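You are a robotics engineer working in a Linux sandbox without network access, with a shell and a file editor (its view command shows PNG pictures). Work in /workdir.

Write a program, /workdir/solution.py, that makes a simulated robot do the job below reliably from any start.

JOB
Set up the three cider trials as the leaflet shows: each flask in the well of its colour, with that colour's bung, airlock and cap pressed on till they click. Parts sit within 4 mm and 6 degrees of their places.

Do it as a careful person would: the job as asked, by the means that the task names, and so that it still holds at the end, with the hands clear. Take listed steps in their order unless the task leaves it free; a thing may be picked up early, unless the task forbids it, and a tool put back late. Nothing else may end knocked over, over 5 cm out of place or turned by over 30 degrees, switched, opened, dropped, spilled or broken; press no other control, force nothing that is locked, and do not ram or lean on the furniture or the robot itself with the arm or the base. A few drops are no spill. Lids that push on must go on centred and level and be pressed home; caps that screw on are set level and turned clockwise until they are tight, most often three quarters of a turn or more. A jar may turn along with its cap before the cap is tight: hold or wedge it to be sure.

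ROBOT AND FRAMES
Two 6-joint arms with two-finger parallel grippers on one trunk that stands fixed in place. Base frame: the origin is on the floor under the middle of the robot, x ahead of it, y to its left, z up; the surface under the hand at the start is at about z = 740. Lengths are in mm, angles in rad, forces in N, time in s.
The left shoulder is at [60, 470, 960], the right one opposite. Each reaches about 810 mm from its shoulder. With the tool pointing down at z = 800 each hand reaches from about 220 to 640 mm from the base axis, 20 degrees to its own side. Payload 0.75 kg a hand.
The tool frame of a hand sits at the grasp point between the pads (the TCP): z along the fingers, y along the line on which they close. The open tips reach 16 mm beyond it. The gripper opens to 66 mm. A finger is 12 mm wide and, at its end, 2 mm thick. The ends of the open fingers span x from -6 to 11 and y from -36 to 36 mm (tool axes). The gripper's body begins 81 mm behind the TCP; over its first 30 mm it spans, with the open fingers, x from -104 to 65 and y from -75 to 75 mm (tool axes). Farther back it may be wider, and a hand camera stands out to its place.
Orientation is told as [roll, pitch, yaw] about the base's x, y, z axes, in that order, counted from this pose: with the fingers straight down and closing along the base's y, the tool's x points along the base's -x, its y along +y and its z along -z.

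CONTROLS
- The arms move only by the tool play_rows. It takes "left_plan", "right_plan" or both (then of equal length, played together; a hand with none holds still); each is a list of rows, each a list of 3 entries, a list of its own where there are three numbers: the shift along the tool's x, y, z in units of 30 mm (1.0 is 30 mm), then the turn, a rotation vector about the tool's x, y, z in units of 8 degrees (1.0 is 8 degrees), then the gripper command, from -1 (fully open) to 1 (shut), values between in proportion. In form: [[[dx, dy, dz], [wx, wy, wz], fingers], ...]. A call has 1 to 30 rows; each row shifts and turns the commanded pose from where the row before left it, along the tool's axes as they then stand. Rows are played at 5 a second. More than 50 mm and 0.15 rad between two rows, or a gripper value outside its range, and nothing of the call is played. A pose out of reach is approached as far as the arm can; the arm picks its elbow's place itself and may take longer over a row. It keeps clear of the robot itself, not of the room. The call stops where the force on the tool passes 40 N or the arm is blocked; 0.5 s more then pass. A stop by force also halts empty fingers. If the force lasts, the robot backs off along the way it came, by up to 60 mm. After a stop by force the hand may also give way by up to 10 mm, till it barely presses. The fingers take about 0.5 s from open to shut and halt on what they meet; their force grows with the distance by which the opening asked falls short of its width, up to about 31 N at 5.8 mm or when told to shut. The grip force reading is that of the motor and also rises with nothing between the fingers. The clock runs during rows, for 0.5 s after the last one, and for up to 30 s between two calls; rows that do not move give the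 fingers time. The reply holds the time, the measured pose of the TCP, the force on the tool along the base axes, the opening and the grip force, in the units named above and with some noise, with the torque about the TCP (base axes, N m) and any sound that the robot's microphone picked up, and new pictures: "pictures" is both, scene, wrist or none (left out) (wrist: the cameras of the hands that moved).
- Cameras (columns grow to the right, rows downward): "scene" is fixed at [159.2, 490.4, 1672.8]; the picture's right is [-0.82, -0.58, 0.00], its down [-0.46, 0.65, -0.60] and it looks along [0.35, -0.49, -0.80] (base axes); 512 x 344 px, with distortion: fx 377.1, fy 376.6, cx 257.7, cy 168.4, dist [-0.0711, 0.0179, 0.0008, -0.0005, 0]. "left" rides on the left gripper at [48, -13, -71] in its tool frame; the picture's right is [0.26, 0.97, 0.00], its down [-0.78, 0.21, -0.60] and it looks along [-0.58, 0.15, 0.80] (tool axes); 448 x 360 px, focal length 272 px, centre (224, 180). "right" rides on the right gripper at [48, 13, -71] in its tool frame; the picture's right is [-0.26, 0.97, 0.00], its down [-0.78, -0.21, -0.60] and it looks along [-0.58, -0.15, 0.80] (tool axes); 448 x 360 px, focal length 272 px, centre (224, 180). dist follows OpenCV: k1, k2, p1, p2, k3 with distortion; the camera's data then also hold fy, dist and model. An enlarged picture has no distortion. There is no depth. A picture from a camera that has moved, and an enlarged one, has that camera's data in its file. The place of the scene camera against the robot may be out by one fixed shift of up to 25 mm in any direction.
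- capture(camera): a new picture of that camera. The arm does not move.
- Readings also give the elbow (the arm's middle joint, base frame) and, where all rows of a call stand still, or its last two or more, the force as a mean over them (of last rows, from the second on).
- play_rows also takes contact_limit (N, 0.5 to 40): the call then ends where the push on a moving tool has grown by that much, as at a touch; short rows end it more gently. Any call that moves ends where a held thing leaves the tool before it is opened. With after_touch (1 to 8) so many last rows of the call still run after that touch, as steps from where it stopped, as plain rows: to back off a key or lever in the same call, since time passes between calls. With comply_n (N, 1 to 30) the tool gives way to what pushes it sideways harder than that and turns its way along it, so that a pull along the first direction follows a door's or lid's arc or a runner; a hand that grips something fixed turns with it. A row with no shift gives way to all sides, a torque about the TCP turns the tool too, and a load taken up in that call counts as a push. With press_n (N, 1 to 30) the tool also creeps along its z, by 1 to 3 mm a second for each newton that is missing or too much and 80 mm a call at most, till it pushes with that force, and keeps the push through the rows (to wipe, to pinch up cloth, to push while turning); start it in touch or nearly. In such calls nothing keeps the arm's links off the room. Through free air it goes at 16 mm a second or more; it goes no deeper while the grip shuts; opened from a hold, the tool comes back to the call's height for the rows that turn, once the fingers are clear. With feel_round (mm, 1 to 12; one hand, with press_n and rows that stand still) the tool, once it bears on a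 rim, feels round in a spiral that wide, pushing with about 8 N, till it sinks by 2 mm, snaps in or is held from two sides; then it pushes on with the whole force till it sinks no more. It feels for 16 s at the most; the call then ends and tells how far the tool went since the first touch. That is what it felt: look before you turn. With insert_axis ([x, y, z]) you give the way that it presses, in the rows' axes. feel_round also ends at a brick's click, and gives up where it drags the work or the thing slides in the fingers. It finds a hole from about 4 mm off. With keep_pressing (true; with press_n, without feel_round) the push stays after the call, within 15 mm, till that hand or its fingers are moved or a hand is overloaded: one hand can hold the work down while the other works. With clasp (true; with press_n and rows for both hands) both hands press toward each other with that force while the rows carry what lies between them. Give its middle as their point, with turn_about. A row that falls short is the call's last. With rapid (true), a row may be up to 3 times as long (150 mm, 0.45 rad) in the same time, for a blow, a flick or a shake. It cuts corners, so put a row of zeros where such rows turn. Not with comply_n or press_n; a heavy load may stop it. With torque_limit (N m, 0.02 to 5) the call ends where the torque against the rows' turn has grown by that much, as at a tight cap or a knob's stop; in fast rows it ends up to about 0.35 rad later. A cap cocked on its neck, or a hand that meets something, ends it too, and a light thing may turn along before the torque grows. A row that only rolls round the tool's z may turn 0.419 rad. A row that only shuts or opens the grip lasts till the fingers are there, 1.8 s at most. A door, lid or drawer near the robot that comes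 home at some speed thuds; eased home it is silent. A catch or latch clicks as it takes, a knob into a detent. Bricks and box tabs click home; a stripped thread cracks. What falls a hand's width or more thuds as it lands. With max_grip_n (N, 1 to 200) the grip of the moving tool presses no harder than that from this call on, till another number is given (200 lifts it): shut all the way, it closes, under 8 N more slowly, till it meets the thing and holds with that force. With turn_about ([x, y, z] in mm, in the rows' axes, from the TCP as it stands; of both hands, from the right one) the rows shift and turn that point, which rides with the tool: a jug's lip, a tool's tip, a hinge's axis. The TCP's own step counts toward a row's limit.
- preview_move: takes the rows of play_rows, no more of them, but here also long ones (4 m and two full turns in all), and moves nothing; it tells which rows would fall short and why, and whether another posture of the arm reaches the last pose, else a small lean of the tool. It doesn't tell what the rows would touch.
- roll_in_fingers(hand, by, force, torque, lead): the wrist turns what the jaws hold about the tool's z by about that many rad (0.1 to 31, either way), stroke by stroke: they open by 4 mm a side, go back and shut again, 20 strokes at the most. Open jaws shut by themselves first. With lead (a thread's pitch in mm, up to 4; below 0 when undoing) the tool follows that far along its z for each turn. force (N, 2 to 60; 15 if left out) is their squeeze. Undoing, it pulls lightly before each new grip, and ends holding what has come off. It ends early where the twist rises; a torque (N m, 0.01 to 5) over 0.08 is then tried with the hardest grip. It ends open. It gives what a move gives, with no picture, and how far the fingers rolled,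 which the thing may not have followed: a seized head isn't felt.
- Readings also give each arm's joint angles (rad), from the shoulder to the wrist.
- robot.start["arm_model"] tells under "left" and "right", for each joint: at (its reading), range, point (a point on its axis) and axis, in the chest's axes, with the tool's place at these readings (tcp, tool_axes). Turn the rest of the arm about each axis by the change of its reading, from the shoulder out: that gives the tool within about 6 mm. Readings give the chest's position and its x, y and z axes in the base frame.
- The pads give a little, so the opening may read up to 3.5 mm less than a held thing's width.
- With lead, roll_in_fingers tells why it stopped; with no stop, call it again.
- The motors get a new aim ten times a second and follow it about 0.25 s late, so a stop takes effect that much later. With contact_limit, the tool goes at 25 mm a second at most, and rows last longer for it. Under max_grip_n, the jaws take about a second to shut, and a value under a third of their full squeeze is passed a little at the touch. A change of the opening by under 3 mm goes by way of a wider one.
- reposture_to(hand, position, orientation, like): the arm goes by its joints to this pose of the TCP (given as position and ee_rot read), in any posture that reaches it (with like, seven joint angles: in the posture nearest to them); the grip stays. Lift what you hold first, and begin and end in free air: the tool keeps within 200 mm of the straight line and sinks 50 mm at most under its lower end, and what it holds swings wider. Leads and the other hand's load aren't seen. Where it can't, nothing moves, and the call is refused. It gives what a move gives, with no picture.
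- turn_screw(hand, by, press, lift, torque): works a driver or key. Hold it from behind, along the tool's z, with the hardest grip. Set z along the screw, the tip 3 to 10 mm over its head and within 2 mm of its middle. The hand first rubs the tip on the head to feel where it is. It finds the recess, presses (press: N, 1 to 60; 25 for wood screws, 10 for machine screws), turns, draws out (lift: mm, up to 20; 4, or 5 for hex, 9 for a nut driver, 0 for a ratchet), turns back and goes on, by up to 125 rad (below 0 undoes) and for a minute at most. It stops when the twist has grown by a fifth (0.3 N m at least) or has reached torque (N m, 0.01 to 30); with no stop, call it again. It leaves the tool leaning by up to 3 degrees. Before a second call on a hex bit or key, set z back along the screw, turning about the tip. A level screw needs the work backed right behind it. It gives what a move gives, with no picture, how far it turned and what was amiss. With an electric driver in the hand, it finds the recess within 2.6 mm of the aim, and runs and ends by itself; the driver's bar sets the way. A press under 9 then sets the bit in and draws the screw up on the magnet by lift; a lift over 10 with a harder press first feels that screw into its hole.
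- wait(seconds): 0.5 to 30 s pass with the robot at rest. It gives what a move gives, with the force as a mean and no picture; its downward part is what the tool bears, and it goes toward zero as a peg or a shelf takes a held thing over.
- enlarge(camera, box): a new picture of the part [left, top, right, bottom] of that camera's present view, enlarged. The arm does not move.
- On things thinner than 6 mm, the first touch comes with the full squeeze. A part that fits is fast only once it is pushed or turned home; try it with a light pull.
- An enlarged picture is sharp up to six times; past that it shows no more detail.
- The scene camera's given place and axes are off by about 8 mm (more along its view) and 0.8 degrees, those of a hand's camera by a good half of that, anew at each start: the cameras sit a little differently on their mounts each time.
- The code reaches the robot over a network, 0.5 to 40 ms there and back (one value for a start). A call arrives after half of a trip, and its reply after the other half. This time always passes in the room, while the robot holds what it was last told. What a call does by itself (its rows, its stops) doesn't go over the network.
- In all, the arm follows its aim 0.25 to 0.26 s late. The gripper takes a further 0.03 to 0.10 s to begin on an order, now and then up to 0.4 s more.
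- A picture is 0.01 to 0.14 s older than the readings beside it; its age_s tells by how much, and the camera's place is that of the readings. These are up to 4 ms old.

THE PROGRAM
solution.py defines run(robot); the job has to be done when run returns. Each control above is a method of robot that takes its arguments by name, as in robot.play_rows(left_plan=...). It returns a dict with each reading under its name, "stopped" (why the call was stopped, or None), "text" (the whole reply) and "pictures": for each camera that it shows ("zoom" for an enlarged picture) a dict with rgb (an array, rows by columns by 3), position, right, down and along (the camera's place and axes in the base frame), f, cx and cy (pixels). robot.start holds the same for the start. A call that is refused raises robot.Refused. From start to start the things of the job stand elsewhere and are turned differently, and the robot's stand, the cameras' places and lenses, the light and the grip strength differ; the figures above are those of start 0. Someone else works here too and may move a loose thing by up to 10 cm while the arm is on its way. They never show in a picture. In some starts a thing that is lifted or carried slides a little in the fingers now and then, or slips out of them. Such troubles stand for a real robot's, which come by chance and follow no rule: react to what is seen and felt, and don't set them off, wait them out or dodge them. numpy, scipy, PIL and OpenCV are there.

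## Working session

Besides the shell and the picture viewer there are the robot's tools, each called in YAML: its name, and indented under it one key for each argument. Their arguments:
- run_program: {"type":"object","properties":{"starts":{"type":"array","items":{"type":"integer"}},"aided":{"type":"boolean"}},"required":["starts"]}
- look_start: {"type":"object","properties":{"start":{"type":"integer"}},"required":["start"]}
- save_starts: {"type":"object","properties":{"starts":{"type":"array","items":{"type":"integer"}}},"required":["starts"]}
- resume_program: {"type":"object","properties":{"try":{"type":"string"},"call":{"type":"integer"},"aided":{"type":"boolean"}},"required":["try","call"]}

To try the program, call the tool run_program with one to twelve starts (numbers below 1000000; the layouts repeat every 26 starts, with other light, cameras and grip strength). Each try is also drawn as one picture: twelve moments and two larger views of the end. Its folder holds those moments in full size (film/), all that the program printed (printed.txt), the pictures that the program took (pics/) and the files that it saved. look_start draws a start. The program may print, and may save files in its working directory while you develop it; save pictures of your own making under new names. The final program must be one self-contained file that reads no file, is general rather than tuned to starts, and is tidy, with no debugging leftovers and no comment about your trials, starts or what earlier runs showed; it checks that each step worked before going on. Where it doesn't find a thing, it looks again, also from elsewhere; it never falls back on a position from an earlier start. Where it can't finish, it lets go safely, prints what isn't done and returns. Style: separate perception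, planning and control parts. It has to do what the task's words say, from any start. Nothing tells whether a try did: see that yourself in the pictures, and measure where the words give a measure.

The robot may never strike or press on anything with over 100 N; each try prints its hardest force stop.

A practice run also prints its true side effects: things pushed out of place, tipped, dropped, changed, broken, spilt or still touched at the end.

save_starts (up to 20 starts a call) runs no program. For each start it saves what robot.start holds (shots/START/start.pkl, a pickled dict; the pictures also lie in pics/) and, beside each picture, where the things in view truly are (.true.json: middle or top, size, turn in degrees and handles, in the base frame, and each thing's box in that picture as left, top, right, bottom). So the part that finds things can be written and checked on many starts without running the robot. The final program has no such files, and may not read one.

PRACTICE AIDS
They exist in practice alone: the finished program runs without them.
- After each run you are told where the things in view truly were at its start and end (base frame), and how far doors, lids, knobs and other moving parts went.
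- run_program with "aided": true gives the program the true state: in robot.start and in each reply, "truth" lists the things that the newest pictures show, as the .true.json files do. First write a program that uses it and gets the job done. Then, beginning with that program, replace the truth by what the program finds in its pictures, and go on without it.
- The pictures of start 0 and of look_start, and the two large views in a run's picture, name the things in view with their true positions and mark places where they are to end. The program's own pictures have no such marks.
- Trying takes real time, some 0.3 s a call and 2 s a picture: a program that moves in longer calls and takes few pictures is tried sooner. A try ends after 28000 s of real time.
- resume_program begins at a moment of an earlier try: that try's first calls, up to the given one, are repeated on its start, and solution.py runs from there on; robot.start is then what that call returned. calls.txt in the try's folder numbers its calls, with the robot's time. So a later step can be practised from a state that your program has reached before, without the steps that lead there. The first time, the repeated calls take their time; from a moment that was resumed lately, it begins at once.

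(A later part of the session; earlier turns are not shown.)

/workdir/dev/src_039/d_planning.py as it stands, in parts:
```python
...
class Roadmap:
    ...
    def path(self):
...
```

run_program:
  starts: [315,316,317,318,319,320,321,322,323,324,325,326]

```text
start 315: the program ran to its end; ended at 843 s after 535 calls; force stops 0; side effects: none; picture: runs/039_start315/film.png
truly, at the start (base frame, mm): sweet cider flask middle [430.0, -224.0, 805.0], turned -102.0 degrees; sharp cider flask middle [570.0, -335.0, 805.0], turned -142.0 degrees; bitter cider flask middle [549.0, -156.0, 805.0], turned 26.0 degrees; red bung middle [314.0, 177.0, 754.0], turned 159.0 degrees; red airlock middle [315.0, 383.0, 756.0], turned 101.0 degrees; red cap middle [432.0, 571.0, 748.0], turned -124.0 degrees; green bung middle [752.0, 340.0, 754.0], turned -101.0 degrees; green airlock middle [617.0, 89.0, 756.0], turned 67.0 degrees; green cap middle [295.0, 281.0, 748.0], turned -60.0 degrees; blue bung middle [380.0, 463.0, 754.0], turned -92.0 degrees; blue airlock middle [501.0, 376.0, 756.0], turned 165.0 degrees; blue cap middle [340.0, 104.0, 748.0], turned 166.0 degrees; airlock stand middle [595.0, 385.0, 750.0], turned -90.0 degrees
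truly, at the end (base frame, mm): sweet cider flask middle [494.0, 210.0, 815.0], turned -32.0 degrees; sharp cider flask middle [494.0, 100.0, 815.0], turned -81.0 degrees; bitter cider flask middle [494.0, -10.0, 815.0], turned 37.0 degrees; red bung middle [494.0, 210.0, 881.0], turned 177.0 degrees; red airlock middle [494.0, 210.0, 919.0], turned 48.0 degrees; red cap middle [494.0, 210.0, 955.0], turned -170.0 degrees; green bung middle [494.0, 100.0, 881.0], turned 62.0 degrees; green airlock middle [494.0, 100.0, 919.0], turned 28.0 degrees; green cap middle [494.0, 100.0, 955.0], turned -1.0 degrees; blue bung middle [494.0, -10.0, 881.0], turned 62.0 degrees; blue airlock middle [494.0, -10.0, 919.0], turned 46.0 degrees; blue cap middle [494.0, -10.0, 955.0], turned 148.0 degrees; airlock stand middle [595.0, 385.0, 750.0], turned -90.0 degrees
The three trials are set up.

start 316: the program ran to its end; ended at 780 s after 506 calls; force stops 0; side effects: none; picture: runs/039_start316/film.png
truly, at the start (base frame, mm): sweet cider flask middle [349.0, -163.0, 805.0], turned -90.0 degrees; sharp cider flask middle [613.0, -277.0, 805.0], turned 81.0 degrees; bitter cider flask middle [401.0, -296.0, 805.0], turned 174.0 degrees; red bung middle [655.0, 227.0, 754.0], turned 122.0 degrees; red airlock middle [417.0, 286.0, 756.0], turned 101.0 degrees; red cap middle [454.0, 357.0, 748.0], turned -143.0 degrees; green bung middle [291.0, 32.0, 754.0], turned -62.0 degrees; green airlock middle [636.0, 424.0, 756.0], turned -10.0 degrees; green cap middle [534.0, 441.0, 748.0], turned -113.0 degrees; blue bung middle [321.0, 98.0, 754.0], turned -52.0 degrees; blue airlock middle [602.0, 340.0, 776.0], turned -141.0 degrees; blue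 cap middle [381.0, 82.0, 748.0], turned -88.0 degrees; airlock stand middle [586.0, 281.0, 750.0], turned -90.0 degrees
truly, at the end (base frame, mm): sweet cider flask middle [494.0, 110.0, 815.0], turned -53.0 degrees; sharp cider flask middle [494.0, 1.0, 815.0], turned 109.0 degrees; bitter cider flask middle [494.0, -110.0, 815.0], turned -173.0 degrees; red bung middle [494.0, 110.0, 881.0], turned 107.0 degrees; red airlock middle [494.0, 110.0, 919.0], turned 45.0 degrees; red cap middle [494.0, 110.0, 955.0], turned -170.0 degrees; green bung middle [494.0, 1.0, 881.0], turned -50.0 degrees; green airlock middle [494.0, 1.0, 919.0], turned 62.0 degrees; green cap middle [494.0, 1.0, 955.0], turned 41.0 degrees; blue bung middle [494.0, -110.0, 881.0], turned -79.0 degrees; blue airlock middle [494.0, -110.0, 919.0], turned 74.0 degrees; blue cap middle [494.0, -110.0, 955.0], turned -110.0 degrees
The three trials are set up.

start 317: the program ran to its end; ended at 933 s after 580 calls; force stops 0; side effects: none; picture: runs/039_start317/film.png
truly, at the start (base frame, mm): sweet cider flask middle [463.0, -381.0, 805.0], turned 67.0 degrees; sharp cider flask middle [629.0, -411.0, 805.0], turned -160.0 degrees; bitter cider flask middle [590.0, -198.0, 805.0], turned -146.0 degrees; red bung middle [514.0, 130.0, 754.0], turned -106.0 degrees; red airlock middle [608.0, 42.0, 756.0], turned -65.0 degrees; red cap middle [241.0, -60.0, 748.0], turned 26.0 degrees; green bung middle [635.0, 313.0, 754.0], turned -108.0 degrees; green airlock middle [446.0, 107.0, 756.0], turned 21.0 degrees; green cap middle [612.0, -88.0, 748.0], turned 23.0 degrees; blue bung middle [382.0, 226.0, 754.0], turned -79.0 degrees; blue airlock middle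 [465.0, 210.0, 756.0], turned -175.0 degrees; blue cap middle [672.0, 179.0, 748.0], turned -177.0 degrees; airlock stand middle [595.0, 185.0, 750.0], turned -90.0 degrees
truly, at the end (base frame, mm): sweet cider flask middle [494.0, 10.0, 815.0], turned -94.0 degrees; sharp cider flask middle [495.0, -99.0, 815.0], turned -127.0 degrees; bitter cider flask middle [494.0, -209.0, 815.0], turned -142.0 degrees; red bung middle [494.0, 10.0, 881.0], turned -115.0 degrees; red airlock middle [494.0, 10.0, 919.0], turned 5.0 degrees; red cap middle [494.0, 10.0, 955.0], turned 129.0 degrees; green bung middle [495.0, -99.0, 881.0], turned -176.0 degrees; green airlock middle [495.0, -99.0, 919.0], turned 26.0 degrees; green cap middle [495.0, -99.0, 955.0], turned -149.0 degrees; blue bung middle [494.0, -209.0, 881.0], turned -116.0 degrees; blue airlock middle [494.0, -209.0, 919.0], turned 107.0 degrees; blue cap middle [494.0, -209.0, 955.0], turned 125.0 degrees
The three trials are set up.

start 318: the program ran to its end; ended at 831 s after 549 calls; force stops 0; side effects: none; picture: runs/039_start318/film.png
truly, at the start (base frame, mm): sweet cider flask middle [485.0, -373.0, 805.0], turned 107.0 degrees; sharp cider flask middle [649.0, -329.0, 805.0], turned 22.0 degrees; bitter cider flask middle [403.0, -116.0, 805.0], turned 129.0 degrees; red bung middle [426.0, -10.0, 754.0], turned 8.0 degrees; red airlock middle [552.0, 201.0, 756.0], turned 39.0 degrees; red cap middle [535.0, 258.0, 748.0], turned -11.0 degrees; green bung middle [456.0, 216.0, 754.0], turned 2.0 degrees; green airlock middle [668.0, -43.0, 756.0], turned -61.0 degrees; green cap middle [473.0, 369.0, 748.0], turned -97.0 degrees; blue bung middle [334.0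, 15.0, 754.0], turned -76.0 degrees; blue airlock middle [368.0, 252.0, 756.0], turned -67.0 degrees; blue cap middle [660.0, 422.0, 748.0], turned 43.0 degrees; airlock stand middle [645.0, 235.0, 750.0], turned -90.0 degrees
truly, at the end (base frame, mm): sweet cider flask middle [545.0, 60.0, 815.0], turned 175.0 degrees; sharp cider flask middle [545.0, -48.0, 815.0], turned 48.0 degrees; bitter cider flask middle [545.0, -160.0, 815.0], turned 112.0 degrees; red bung middle [545.0, 60.0, 881.0], turned 20.0 degrees; red airlock middle [545.0, 60.0, 919.0], turned -90.0 degrees; red cap middle [545.0, 60.0, 955.0], turned -54.0 degrees; green bung middle [545.0, -48.0, 881.0], turned 128.0 degrees; green airlock middle [545.0, -48.0, 919.0], turned 147.0 degrees; green cap middle [545.0, -48.0, 955.0], turned 28.0 degrees; blue bung middle [545.0, -160.0, 881.0], turned -106.0 degrees; blue airlock middle [545.0, -160.0, 919.0], turned 117.0 degrees; blue cap middle [545.0, -160.0, 955.0], turned -35.0 degrees
The three trials are set up.

start 319: the program ran to its end; ended at 963 s after 567 calls; force stops 0; side effects: none; picture: runs/039_start319/film.png
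truly, at the start (base frame, mm): sweet cider flask middle [375.0, -391.0, 805.0], turned 94.0 degrees; sharp cider flask middle [574.0, -529.0, 805.0], turned -79.0 degrees; bitter cider flask middle [580.0, -366.0, 805.0], turned -140.0 degrees; red bung middle [463.0, 144.0, 754.0], turned -26.0 degrees; red airlock middle [625.0, -13.0, 756.0], turned 121.0 degrees; red cap middle [480.0, 371.0, 748.0], turned 175.0 degrees; green bung middle [282.0, 91.0, 754.0], turned -9.0 degrees; green airlock middle [575.0, 81.0, 756.0], turned -90.0 degrees; green cap middle [690.0, 167.0, 748.0], turned 94.0 degrees; blue bung middle [527.0, 308.0, 754.0], turned -154.0 degrees; blue airlock middle [728.0, 307.0, 756.0], turned 25.0 degrees; blue cap middle [391.0, -132.0, 748.0], turned -130.0 degrees; airlock stand middle [595.0, 185.0, 750.0], turned -90.0 degrees; cider trial leaflet middle [760.0, -143.0, 873.0], turned -90.0 degrees
truly, at the end (base frame, mm): sweet cider flask middle [494.0, 9.0, 815.0], turned -33.0 degrees; bitter cider flask middle [495.0, -210.0, 815.0], turned -117.0 degrees; green airlock middle [494.0, -100.0, 919.0], turned 0.0 degrees; green cap middle [494.0, -100.0, 955.0], turned 70.0 degrees; blue bung middle [495.0, -210.0, 881.0], turned 136.0 degrees; blue airlock middle [495.0, -210.0, 919.0], turned -93.0 degrees; blue cap middle [495.0, -210.0, 955.0], turned -145.0 degrees
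The three trials are set up.

start 320: the program ran to its end; ended at 864 s after 560 calls; force stops 0; side effects: none; picture: runs/039_start320/film.png
truly, at the start (base frame, mm): sweet cider flask middle [408.0, -212.0, 805.0], turned 17.0 degrees; sharp cider flask middle [379.0, -49.0, 805.0], turned -144.0 degrees; bitter cider flask middle [659.0, 43.0, 805.0], turned -177.0 degrees; red bung middle [391.0, 399.0, 754.0], turned 87.0 degrees; red airlock middle [534.0, 498.0, 756.0], turned -31.0 degrees; red cap middle [597.0, 616.0, 748.0], turned 119.0 degrees; green bung middle [617.0, 184.0, 754.0], turned -109.0 degrees; green airlock middle [288.0, 435.0, 756.0], turned -168.0 degrees; green cap middle [420.0, 185.0, 748.0], turned 112.0 degrees; blue bung middle [712.0, 219.0, 754.0], turned -86.0 degrees; blue airlock middle [743.0, 498.0, 756.0], turned 56.0 degrees; blue cap middle [511.0, 398.0, 748.0], turned -91.0 degrees; airlock stand middle [645.0, 435.0, 750.0], turned -90.0 degrees
truly, at the end (base frame, mm): sweet cider flask middle [544.0, 261.0, 815.0], turned 101.0 degrees; sharp cider flask middle [544.0, 151.0, 815.0], turned -121.0 degrees; bitter cider flask middle [546.0, 39.0, 815.0], turned -176.0 degrees; red bung middle [544.0, 261.0, 881.0], turned 146.0 degrees; red airlock middle [544.0, 261.0, 919.0], turned 77.0 degrees; red cap middle [544.0, 261.0, 955.0], turned 80.0 degrees; green bung middle [544.0, 151.0, 881.0], turned -146.0 degrees; green airlock middle [544.0, 151.0, 919.0], turned 45.0 degrees; green cap middle [544.0, 151.0, 955.0], turned 122.0 degrees; blue bung middle [546.0, 39.0, 881.0], turned -96.0 degrees; blue airlock middle [546.0, 39.0, 919.0], turned -65.0 degrees; blue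 cap middle [546.0, 39.0, 955.0], turned 35.0 degrees; airlock stand middle [645.0, 435.0, 750.0], turned -90.0 degrees
The three trials are set up.

start 321: the program ran to its end; ended at 1084 s after 615 calls; force stops 1, the hardest at 40 N; side effects: none; picture: runs/039_start321/film.png
truly, at the start (base frame, mm): sweet cider flask middle [480.0, -355.0, 805.0], turned 90.0 degrees; sharp cider flask middle [674.0, -285.0, 805.0], turned -146.0 degrees; bitter cider flask middle [304.0, -97.0, 805.0], turned 132.0 degrees; red bung middle [589.0, 140.0, 754.0], turned -23.0 degrees; red airlock middle [584.0, 30.0, 756.0], turned -41.0 degrees; red cap middle [508.0, 325.0, 748.0], turned 140.0 degrees; green bung middle [393.0, 434.0, 754.0], turned 56.0 degrees; green airlock middle [392.0, 101.0, 756.0], turned 47.0 degrees; green cap middle [350.0, 23.0, 748.0], turned -70.0 degrees; blue bung middle [347.0, 280.0, 754.0], turned 53.0 degrees; blue airlock middle [641.0, 25.0, 756.0], turned -14.0 degrees; blue cap middle [570.0, 69.0, 748.0], turned 89.0 degrees; airlock stand middle [595.0, 285.0, 750.0], turned -90.0 degrees
truly, at the end (base frame, mm): sweet cider flask middle [494.0, 109.0, 815.0], turned 175.0 degrees; sharp cider flask middle [495.0, 0.0, 815.0], turned -99.0 degrees; bitter cider flask middle [494.0, -110.0, 815.0], turned 123.0 degrees; red bung middle [494.0, 109.0, 881.0], turned 16.0 degrees; red airlock middle [494.0, 109.0, 919.0], turned 177.0 degrees; red cap middle [494.0, 109.0, 955.0], turned 117.0 degrees; green bung middle [495.0, 0.0, 881.0], turned -150.0 degrees; green airlock middle [495.0, 0.0, 919.0], turned 143.0 degrees; green cap middle [495.0, 0.0, 955.0], turned -64.0 degrees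; blue bung middle [494.0, -110.0, 881.0], turned -130.0 degrees; blue airlock middle [494.0, -110.0, 919.0], turned -3.0 degrees; blue cap middle [494.0, -110.0, 955.0], turned 22.0 degrees
The three trials are set up.

start 322: the program ran to its end; ended at 850 s after 533 calls; force stops 0; side effects: none; picture: runs/039_start322/film.png
truly, at the start (base frame, mm): sweet cider flask middle [539.0, -274.0, 805.0], turned 52.0 degrees; sharp cider flask middle [487.0, -405.0, 805.0], turned -147.0 degrees; bitter cider flask middle [330.0, -98.0, 805.0], turned 150.0 degrees; red bung middle [402.0, 422.0, 754.0], turned 120.0 degrees; red airlock middle [617.0, -102.0, 756.0], turned 53.0 degrees; red cap middle [511.0, 264.0, 748.0], turned -167.0 degrees; green bung middle [590.0, 128.0, 754.0], turned -174.0 degrees; green airlock middle [463.0, 414.0, 756.0], turned 170.0 degrees; green cap middle [233.0, 46.0, 748.0], turned 61.0 degrees; blue airlock middle [712.0, 286.0, 756.0], turned 86.0 degrees; blue cap middle [683.0, 391.0, 748.0], turned 54.0 degrees; airlock stand middle [595.0, 285.0, 750.0], turned -90.0 degrees
truly, at the end (base frame, mm): sweet cider flask middle [494.0, 109.0, 815.0], turned 107.0 degrees; sharp cider flask middle [494.0, -1.0, 815.0], turned -132.0 degrees; bitter cider flask middle [495.0, -109.0, 815.0], turned 141.0 degrees; red bung middle [494.0, 109.0, 881.0], turned 87.0 degrees; red airlock middle [494.0, 109.0, 919.0], turned 132.0 degrees; red cap middle [494.0, 109.0, 955.0], turned 172.0 degrees; green airlock middle [494.0, -1.0, 919.0], turned 34.0 degrees; green cap middle [494.0, -1.0, 955.0], turned -32.0 degrees; blue bung middle [495.0, -109.0, 881.0], turned 178.0 degrees; blue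 airlock middle [495.0, -109.0, 919.0], turned 27.0 degrees; blue cap middle [495.0, -109.0, 955.0], turned 76.0 degrees
The three trials are set up.

start 323: the program ran to its end; ended at 872 s after 528 calls; force stops 0; side effects: none; picture: runs/039_start323/film.png
truly, at the start (base frame, mm): sweet cider flask middle [385.0, -230.0, 805.0], turned 120.0 degrees; sharp cider flask middle [587.0, -400.0, 805.0], turned 73.0 degrees; bitter cider flask middle [647.0, -280.0, 805.0], turned -66.0 degrees; red bung middle [729.0, 263.0, 754.0], turned 163.0 degrees; red airlock middle [621.0, 92.0, 756.0], turned 17.0 degrees; red cap middle [373.0, 204.0, 748.0], turned 16.0 degrees; green bung middle [751.0, 383.0, 754.0], turned 28.0 degrees; green airlock middle [433.0, 347.0, 756.0], turned -29.0 degrees; green cap middle [492.0, 253.0, 748.0], turned 140.0 degrees; blue bung middle [306.0, 98.0, 754.0], turned -93.0 degrees; blue airlock middle [356.0, 21.0, 756.0], turned 115.0 degrees; blue cap middle [370.0, -52.0, 748.0], turned -117.0 degrees; airlock stand middle [645.0, 235.0, 750.0], turned -90.0 degrees
truly, at the end (base frame, mm): sweet cider flask middle [544.0, 60.0, 815.0], turned 171.0 degrees; sharp cider flask middle [544.0, -50.0, 815.0], turned 112.0 degrees; bitter cider flask middle [544.0, -159.0, 815.0], turned -50.0 degrees; red bung middle [544.0, 60.0, 881.0], turned 142.0 degrees; red airlock middle [544.0, 60.0, 919.0], turned 74.0 degrees; red cap middle [544.0, 60.0, 955.0], turned 167.0 degrees; green bung middle [544.0, -50.0, 881.0], turned 1.0 degrees; green airlock middle [544.0, -50.0, 919.0], turned 48.0 degrees; green cap middle [544.0, -50.0, 955.0], turned -124.0 degrees; blue bung middle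 [544.0, -159.0, 881.0], turned -124.0 degrees; blue airlock middle [544.0, -159.0, 919.0], turned 115.0 degrees; blue cap middle [544.0, -159.0, 955.0], turned -138.0 degrees
The three trials are set up.

start 324: the program ran to its end; ended at 1038 s after 587 calls; force stops 0; side effects: none; picture: runs/039_start324/film.png
truly, at the start (base frame, mm): sweet cider flask middle [435.0, -357.0, 805.0], turned -139.0 degrees; sharp cider flask middle [523.0, -619.0, 805.0], turned 50.0 degrees; bitter cider flask middle [602.0, -405.0, 805.0], turned -6.0 degrees; red bung middle [451.0, 103.0, 754.0], turned -44.0 degrees; red airlock middle [743.0, 238.0, 756.0], turned 156.0 degrees; red cap middle [474.0, 235.0, 748.0], turned -96.0 degrees; green bung middle [546.0, 186.0, 754.0], turned 116.0 degrees; green airlock middle [626.0, 10.0, 756.0], turned -137.0 degrees; green cap middle [328.0, 89.0, 748.0], turned -178.0 degrees; blue bung middle [365.0, -78.0, 754.0], turned -56.0 degrees; blue airlock middle [544.0, 24.0, 784.0], turned 173.0 degrees; blue cap middle [432.0, -104.0, 748.0], turned -27.0 degrees
truly, at the end (base frame, mm): sweet cider flask middle [544.0, -40.0, 815.0], turned 82.0 degrees; sharp cider flask middle [544.0, -149.0, 815.0], turned 103.0 degrees; bitter cider flask middle [545.0, -259.0, 815.0], turned 14.0 degrees; red bung middle [544.0, -40.0, 881.0], turned -59.0 degrees; red airlock middle [544.0, -40.0, 919.0], turned 72.0 degrees; red cap middle [544.0, -40.0, 955.0], turned 116.0 degrees; green bung middle [734.0, -99.0, 755.0], turned 75.0 degrees; green airlock middle [446.0, -226.0, 756.0], turned -180.0 degrees; green cap middle [328.0, 89.0, 748.0], turned -178.0 degrees; blue bung middle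 [545.0, -259.0, 881.0], turned -84.0 degrees; blue airlock middle [545.0, -259.0, 919.0], turned 152.0 degrees; blue cap middle [545.0, -259.0, 955.0], turned -26.0 degrees
A step was given up: no hand can bring the green bung to its place.
A step was given up: no hand can bring the green bung to its place.
Not in place: green bung, green airlock, green cap.

start 325: the program ran to its end; ended at 745 s after 510 calls; force stops 0; side effects: none; picture: runs/039_start325/film.png
truly, at the start (base frame, mm): sweet cider flask middle [413.0, -323.0, 805.0], turned 39.0 degrees; sharp cider flask middle [451.0, -552.0, 805.0], turned 89.0 degrees; bitter cider flask middle [556.0, -499.0, 805.0], turned -76.0 degrees; red bung middle [533.0, 110.0, 754.0], turned 128.0 degrees; red airlock middle [327.0, 72.0, 756.0], turned -146.0 degrees; red cap middle [476.0, 277.0, 748.0], turned 37.0 degrees; green bung middle [652.0, -138.0, 754.0], turned 64.0 degrees; green airlock middle [622.0, 242.0, 756.0], turned -48.0 degrees; green cap middle [417.0, -186.0, 748.0], turned -118.0 degrees; blue bung middle [449.0, 59.0, 754.0], turned -179.0 degrees; blue airlock middle [400.0, -44.0, 756.0], turned 71.0 degrees; blue cap middle [347.0, -133.0, 748.0], turned 168.0 degrees; cider trial leaflet middle [846.0, -305.0, 873.0], turned -99.0 degrees
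truly, at the end (base frame, mm): sweet cider flask middle [545.0, -89.0, 815.0], turned 49.0 degrees; sharp cider flask middle [544.0, -201.0, 815.0], turned 129.0 degrees; bitter cider flask middle [544.0, -310.0, 815.0], turned -53.0 degrees; red bung middle [545.0, -89.0, 881.0], turned -171.0 degrees; red airlock middle [545.0, -89.0, 919.0], turned 43.0 degrees; red cap middle [545.0, -89.0, 955.0], turned 137.0 degrees; green bung middle [544.0, -201.0, 881.0], turned -114.0 degrees; green airlock middle [544.0, -201.0, 919.0], turned 147.0 degrees; green cap middle [544.0, -201.0, 955.0], turned -120.0 degrees; blue bung middle [544.0, -310.0, 881.0], turned 144.0 degrees; blue airlock middle [544.0, -310.0, 919.0], turned -4.0 degrees; blue cap middle [544.0, -310.0, 955.0], turned 133.0 degrees
The three trials are set up.

start 326: the program ran to its end; ended at 772 s after 516 calls; force stops 0; side effects: none; picture: runs/039_start326/film.png
truly, at the start (base frame, mm): sweet cider flask middle [369.0, -194.0, 805.0], turned -63.0 degrees; sharp cider flask middle [608.0, -291.0, 805.0], turned 54.0 degrees; bitter cider flask middle [446.0, -402.0, 805.0], turned -115.0 degrees; red bung middle [400.0, 273.0, 754.0], turned 152.0 degrees; red airlock middle [438.0, 192.0, 756.0], turned 174.0 degrees; red cap middle [380.0, 343.0, 748.0], turned -33.0 degrees; green bung middle [617.0, 147.0, 754.0], turned 18.0 degrees; green airlock middle [684.0, 305.0, 756.0], turned 170.0 degrees; green cap middle [316.0, -26.0, 748.0], turned 13.0 degrees; blue airlock middle [484.0, 330.0, 756.0], turned -179.0 degrees; blue cap middle [386.0, -46.0, 748.0], turned 87.0 degrees; airlock stand middle [595.0, 285.0, 750.0], turned -90.0 degrees
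truly, at the end (base frame, mm): sweet cider flask middle [495.0, 109.0, 815.0], turned -2.0 degrees; sharp cider flask middle [494.0, 0.0, 815.0], turned 81.0 degrees; bitter cider flask middle [493.0, -110.0, 815.0], turned -90.0 degrees; red cap middle [495.0, 109.0, 955.0], turned -19.0 degrees; green bung middle [494.0, 0.0, 881.0], turned 29.0 degrees; green airlock middle [494.0, 0.0, 919.0], turned 82.0 degrees; green cap middle [494.0, 0.0, 955.0], turned 7.0 degrees; blue bung middle [493.0, -110.0, 881.0], turned -131.0 degrees; blue airlock middle [493.0, -110.0, 919.0], turned 30.0 degrees; blue cap middle [493.0, -110.0, 955.0], turned 92.0 degrees
The three trials are set up.
```

```bash
cd /workdir && cat dev/ends.py && ls runs/039_start324 runs/039_start324/film | head -40 && ls runs/039_start324/pics | wc -l && cat runs/039_start324/printed.txt | tail -20
```

```text
# ends.py RUN starts... : the last picture in which the program looked at each seated cap, plus the end view
import cv2,glob,json,numpy as np,os,sys
rows=[]
for s in sys.argv[2:]:
    d=glob.glob(f'/workdir/runs/{sys.argv[1]}_start{s}')[0]
    fs=sorted(glob.glob(d+'/pics/*.png'),key=lambda f:int(os.path.basename(f).split('_')[0]))
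    whole=[f for f in fs if 'zoom' not in f][-3:]
    row=[cv2.resize(cv2.imread(f),(400,320)) for f in whole+fs[-1:]]+[cv2.resize(cv2.imread(sorted(glob.glob(d+'/film/*.png'))[-1]),(476,320))]
    im=np.hstack(row); cv2.putText(im,s,(4,18),0,0.7,(0,255,255),2); rows.append(im)
cv2.imwrite('/workdir/dev/m.png',np.vstack(rows))
runs/039_start324:
calls.txt
film
film.png
pics
printed.txt
solution.py

runs/039_start324/film:
00_0s.png
01_26s.png
02_90s.png
03_113s.png
04_154s.png
05_253s.png
06_332s.png
07_461s.png
08_570s.png
09_702s.png
10_968s.png
11_1038s.png
400
A step was given up: no hand can bring the green bung to its place.
A step was given up: no hand can bring the green bung to its place.
Not in place: green bung, green airlock, green cap.
```

View /workdir/runs/039_start324/film.png

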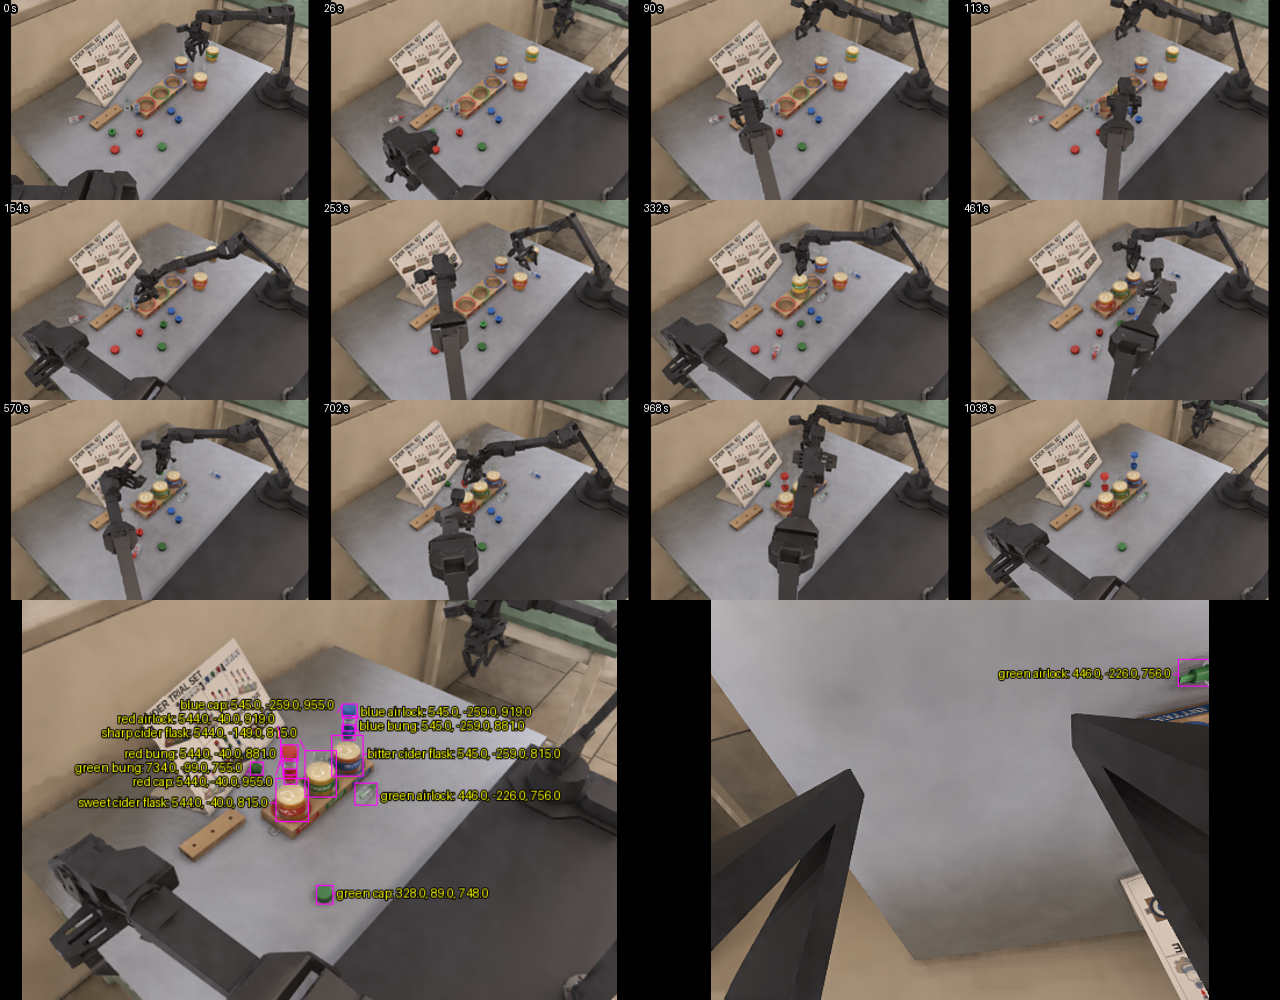

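```bash
cd /workdir && head -c 1500 runs/039_start324/calls.txt; echo ...; awk 'NR>=290 && NR<=420' runs/039_start324/calls.txt | cut -c1-220
```

```text
1 0.8 s play_rows
2 2.9 s play_rows
3 3.6 s play_rows
4 6.0 s play_rows
5 12.2 s play_rows
6 12.3 s capture
7 14.8 s play_rows
8 14.9 s capture
9 16.8 s play_rows
10 16.9 s capture
11 20.0 s play_rows
12 20.1 s capture
13 25.6 s play_rows
14 25.6 s capture
15 29.2 s play_rows
16 29.2 s capture
17 31.1 s play_rows
18 31.1 s capture
19 33.9 s play_rows
20 33.9 s capture
21 36.1 s play_rows
22 36.1 s capture
23 40.0 s play_rows
24 42.6 s play_rows
25 42.6 s capture
26 46.0 s play_rows
27 46.0 s capture
28 49.0 s play_rows
29 49.0 s capture
30 56.4 s play_rows
31 56.4 s capture
32 57.4 s play_rows
33 57.4 s capture
34 60.1 s play_rows
35 60.1 s capture
36 62.1 s play_rows
37 62.1 s capture
38 90.1 s play_rows
39 90.1 s capture
40 90.5 s enlarge
41 91.3 s play_rows
42 92.3 s play_rows
43 92.3 s capture
44 94.2 s play_rows
45 94.2 s capture
46 96.1 s play_rows
47 97.8 s play_rows
48 99.3 s play_rows
49 101.2 s play_rows
50 105.5 s play_rows
51 105.5 s enlarge
52 107.3 s play_rows
53 108.5 s play_rows
54 109.4 s play_rows
55 110.3 s play_rows
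56 112.3 s play_rows
57 113.0 s play_rows
58 128.2 s play_rows
59 133.0 s play_rows
60 137.2 s play_rows
61 137.2 s capture
62 137.5 s enlarge
63 138.3 s play_rows
64 142.1 s play_rows
65 145.7 s play_rows
66 147.4 s play_rows
67 149.2 s play_rows
68 151.0 s play_rows
69 151.9 s play_rows
70 153.8 s play_rows
71 163.9 s play_rows
72 169.4 s play_rows
73 169.4 s enlarge
74 171.3 s play_rows
75 172.2 s play_rows
76 173.1 s play_rows
77 174.1 s pl...
290 551.6 s play_rows
291 552.5 s play_rows
292 553.4 s play_rows
293 554.5 s play_rows
294 555.5 s play_rows
295 562.3 s play_rows
296 562.4 s capture
297 563.0 s enlarge
298 563.2 s capture
299 570.1 s play_rows
300 570.1 s capture
301 570.6 s enlarge
302 570.8 s enlarge
303 573.1 s play_rows
304 573.1 s enlarge
305 573.3 s enlarge
306 575.3 s play_rows
307 576.2 s play_rows
308 577.2 s play_rows
309 578.3 s play_rows
310 579.2 s play_rows
311 580.4 s play_rows
312 581.3 s play_rows
313 586.8 s play_rows
314 586.8 s capture
315 587.5 s enlarge
316 587.7 s enlarge
317 590.9 s play_rows
318 590.9 s capture
319 591.4 s enlarge
320 596.3 s play_rows
321 596.4 s enlarge
322 596.5 s enlarge
323 598.5 s play_rows
324 600.2 s play_rows
325 602.0 s play_rows
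326 603.0 s play_rows
327 604.0 s play_rows
328 605.1 s play_rows
329 606.0 s play_rows
330 606.9 s play_rows
331 607.9 s play_rows
332 609.2 s play_rows
333 611.1 s play_rows
334 612.2 s play_rows
335 616.1 s play_rows
336 619.8 s play_rows
337 621.3 s play_rows
338 621.3 s capture
339 622.8 s enlarge
340 623.6 s enlarge
341 632.8 s play_rows
342 632.8 s capture
343 634.1 s enlarge
344 644.1 s play_rows
345 645.3 s play_rows
346 645.3 s capture
347 646.6 s enlarge
348 654.8 s play_rows
349 654.8 s capture
350 656.6 s enlarge
351 665.1 s play_rows
352 665.1 s capture
353 666.5 s enlarge
354 675.7 s play_rows
355 675.8 s capture
356 677.1 s enlarge
357 682.8 s play_rows
358 682.8 s capture
359 683.2 s enlarge
360 684.2 s play_rows
361 685.1 s play_rows
362 685.1 s capture
363 687.0 s play_rows
364 687.0 s capture
365 688.9 s play_rows
366 690.7 s play_rows
367 691.8 s play_rows
368 693.8 s play_rows
369 697.3 s play_rows
370 697.4 s enlarge
371 698.7 s play_rows
372 702.2 s play_rows
373 702.2 s capture
374 704.2 s enlarge
375 705.2 s enlarge
376 709.5 s play_rows
377 709.5 s capture
378 710.5 s enlarge
379 711.6 s play_rows
380 711.6 s enlarge
381 713.7 s play_rows
382 715.4 s play_rows
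383 716.4 s play_rows
384 717.4 s play_rows
385 718.3 s play_rows
386 719.3 s play_rows
387 720.2 s play_rows
388 721.1 s play_rows
389 722.1 s play_rows
390 724.0 s play_rows
391 724.8 s play_rows
392 724.8 s enlarge
393 730.0 s play_rows
394 733.4 s play_rows
395 733.5 s capture
396 733.9 s enlarge
397 735.1 s play_rows
398 736.0 s play_rows
399 736.1 s capture
400 737.9 s play_rows
401 738.0 s capture
402 739.9 s play_rows
403 741.3 s play_rows
404 743.2 s play_rows
405 747.0 s play_rows
406 747.1 s enlarge
407 748.4 s play_rows
408 753.4 s play_rows
409 753.5 s capture
410 754.1 s enlarge
411 756.3 s play_rows
412 756.3 s capture
413 756.8 s enlarge
414 758.0 s play_rows
415 758.0 s enlarge
416 760.0 s play_rows
417 761.8 s play_rows
418 763.6 s play_rows
419 765.4 s play_rows
420 766.3 s play_rows
```

```bash
cd /workdir && python dev/ends.py 039 319 322 326 && ls runs/039_start324/pics | grep png | sort -n | tr '\n' ' '
```

```text
000_left.png 000_right.png 000_scene.png 008_left.png 010_left.png 012_left.png 015_left.png 018_left.png 020_left.png 023_right.png 025_right.png 027_right.png 031_right.png 034_right.png 036_right.png 039_left.png 041_left.png 043_right.png 046_right.png 049_left.png 050_zoom.png 053_left.png 055_left.png 063_zoom.png 077_right.png 078_zoom.png 092_zoom.png 103_left.png 104_zoom.png 108_left.png 110_left.png 116_zoom.png 126_left.png 127_zoom.png 131_left.png 133_left.png 139_zoom.png 149_right.png 150_zoom.png 153_right.png 155_right.png 163_left.png 164_zoom.png 166_left.png 167_zoom.png 169_zoom.png 177_zoom.png 184_right.png 185_zoom.png 188_right.png 190_right.png 200_left.png 201_zoom.png 204_left.png 205_zoom.png 207_zoom.png 220_zoom.png 227_right.png 228_zoom.png 231_right.png 233_right.png 242_left.png 243_zoom.png 245_left.png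 246_zoom.png 248_zoom.png 259_zoom.png 265_right.png 266_zoom.png 269_right.png 271_right.png 277_zoom.png 280_left.png 281_zoom.png 282_zoom.png 284_left.png 285_zoom.png 286_zoom.png 288_zoom.png 297_right.png 298_zoom.png 301_right.png 303_right.png 308_zoom.png 311_left.png 312_zoom.png 313_zoom.png 316_left.png 317_zoom.png 318_zoom.png 320_zoom.png 321_zoom.png 333_left.png 334_zoom.png 335_left.png 338_left.png 339_zoom.png 340_zoom.png 342_zoom.png 343_zoom.png 352_left.png 353_zoom.png 354_zoom.png 356_left.png 357_zoom.png 359_zoom.png 360_zoom.png 377_left.png 378_zoom.png 379_zoom.png 382_right.png 383_zoom.png 386_right.png 387_zoom.png 389_right.png 390_zoom.png 392_right.png 393_zoom.png 396_right.png 397_zoom.png 399_right.png 400_zoom.png 403_right.png 405_right.png 411_zoom.png 415_left.png 416_zoom.png 417_zoom.png 419_left.png 420_zoom.png 422_zoom.png 434_zoom.png 437_right.png 438_zoom.png 441_right.png 443_right.png 449_zoom.png 452_left.png 453_zoom.png 455_left.png 456_zoom.png 458_zoom.png 471_zoom.png 473_left.png 474_zoom.png 478_left.png 480_left.png 486_zoom.png 489_right.png 490_zoom.png 492_right.png 493_zoom.png 495_zoom.png 506_right.png 507_zoom.png 510_right.png 512_right.png 517_zoom.png 520_left.png 521_zoom.png 523_left.png 524_zoom.png 526_zoom.png 536_left.png 537_zoom.png 542_left.png 544_left.png 550_zoom.png 553_right.png 554_zoom.png 555_right.png 557_right.png 558_zoom.png 560_zoom.png 573_zoom.png 577_right.png 578_zoom.png 581_right.png 583_right.png 588_zoom.png 591_left.png 592_zoom.png 594_left.png 595_zoom.png 597_zoom.png 611_zoom.png 614_right.png 615_zoom.png 617_right.png 618_zoom.png 620_right.png 621_zoom.png 623_right.png 624_zoom.png 626_right.png 627_zoom.png 629_right.png 630_zoom.png 633_right.png 634_zoom.png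 
```

View /workdir/dev/m.png

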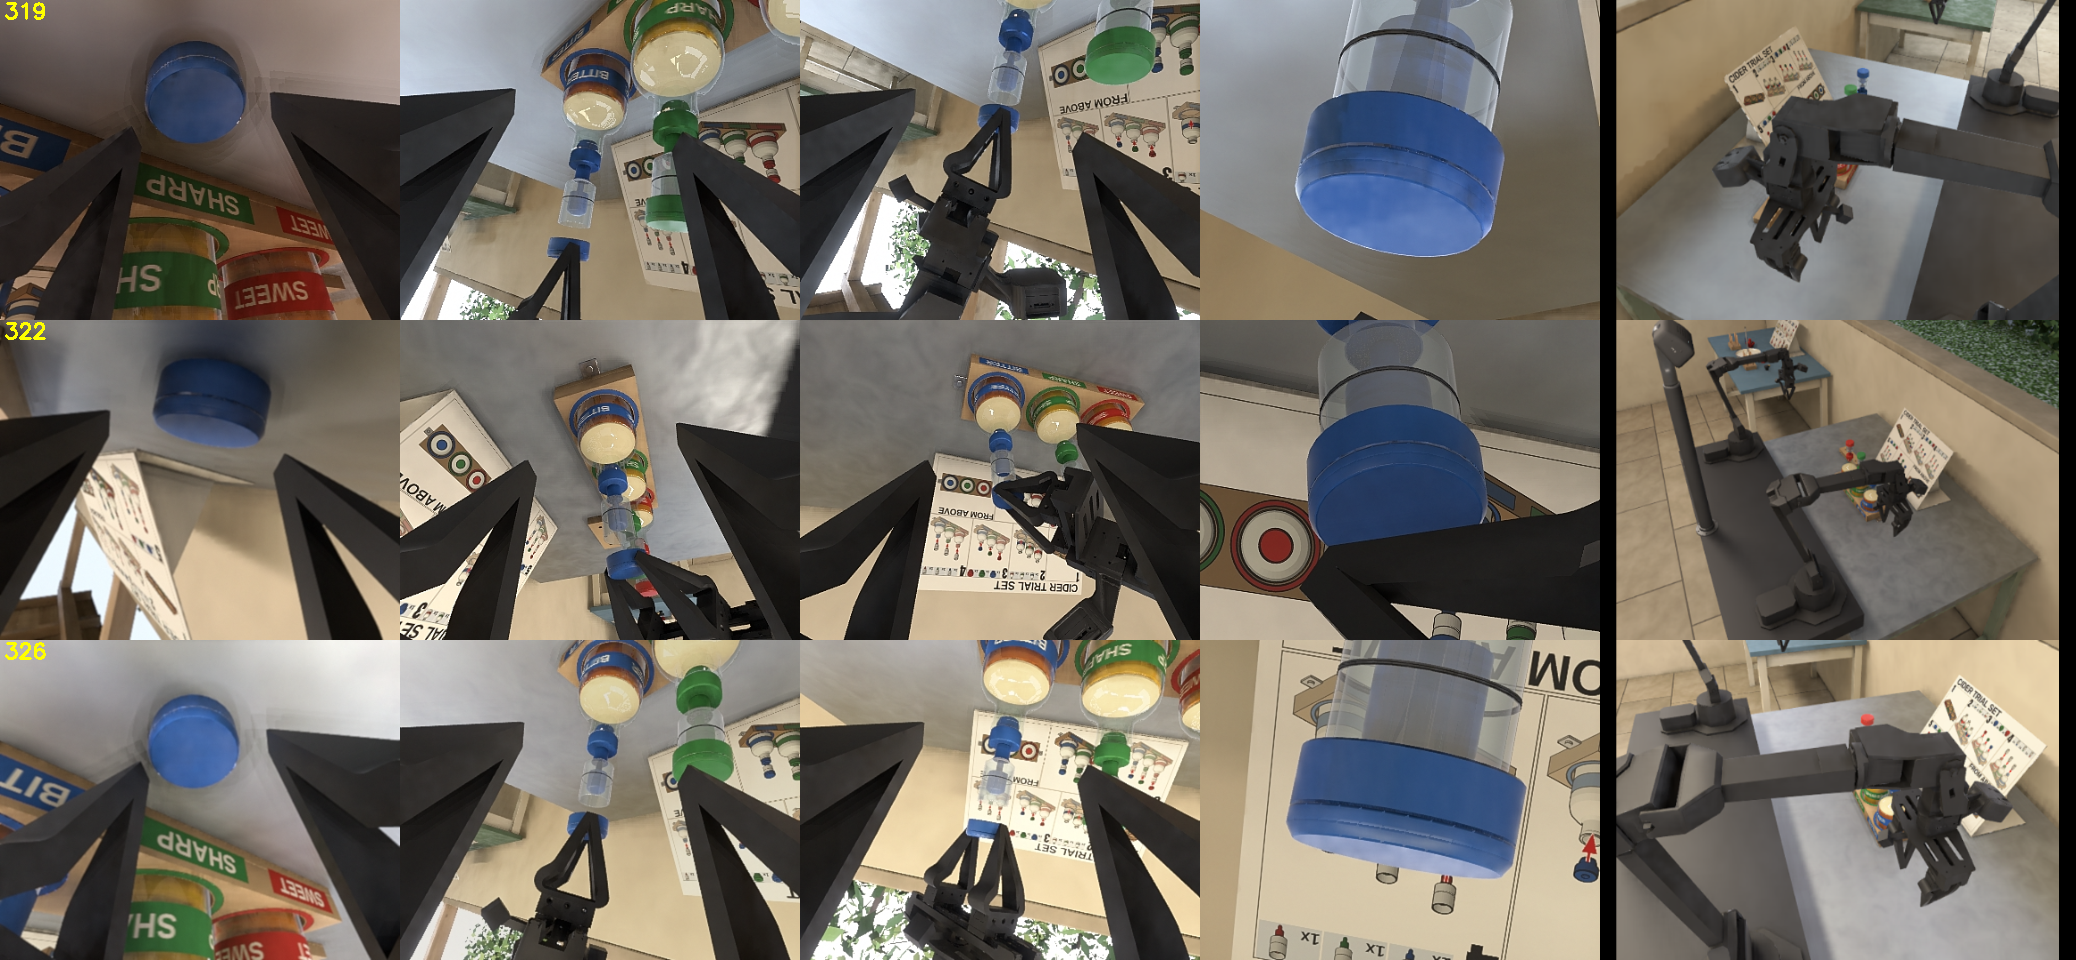

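```bash
cd /workdir && cat > dev/sheet.py <<'E'
import cv2,sys,numpy as np,glob,os
d=sys.argv[1]; lo,hi=int(sys.argv[2]),int(sys.argv[3]); out=sys.argv[4] if len(sys.argv)>4 else 'm0'
fs=[f for f in sorted(glob.glob(d+'/pics/*.png')) if lo<=int(os.path.basename(f).split('_')[0])<=hi]
ims=[]
for f in fs:
    im=cv2.resize(cv2.imread(f),(320,256)); cv2.putText(im,os.path.basename(f)[:-4],(4,18),0,0.6,(0,255,255),2); ims.append(im)
while len(ims)%5: ims.append(np.zeros_like(ims[0]))
cv2.imwrite(f'/workdir/dev/{out}.png',np.vstack([np.hstack(ims[i:i+5]) for i in range(0,len(ims),5)]))
E
python dev/sheet.py runs/039_start324 338 397
```

```text
(no output)
```

View /workdir/dev/m0.png

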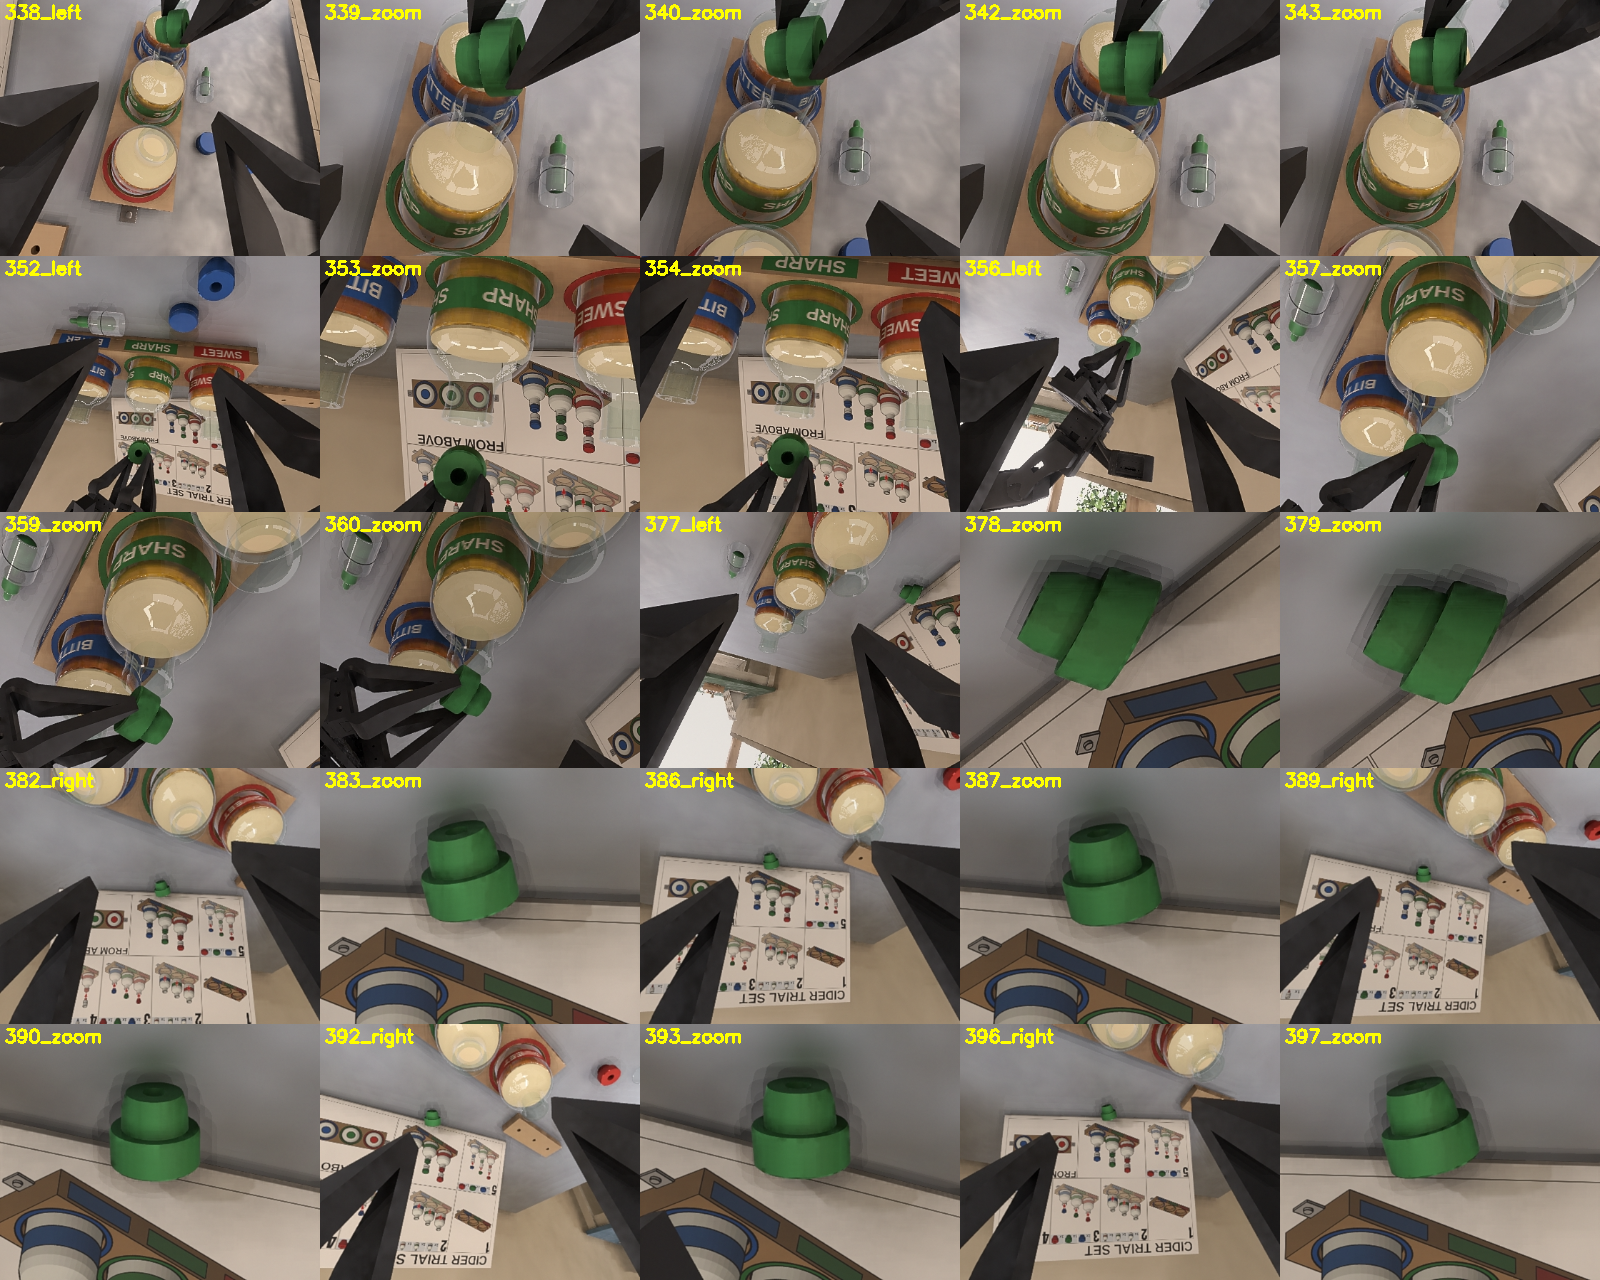

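```bash
cd /workdir && python dev/sheet.py runs/039_start324 265 335 m1; python dev/sheet.py runs/039_start324 100 170 m2
```

```text
(no output)
```

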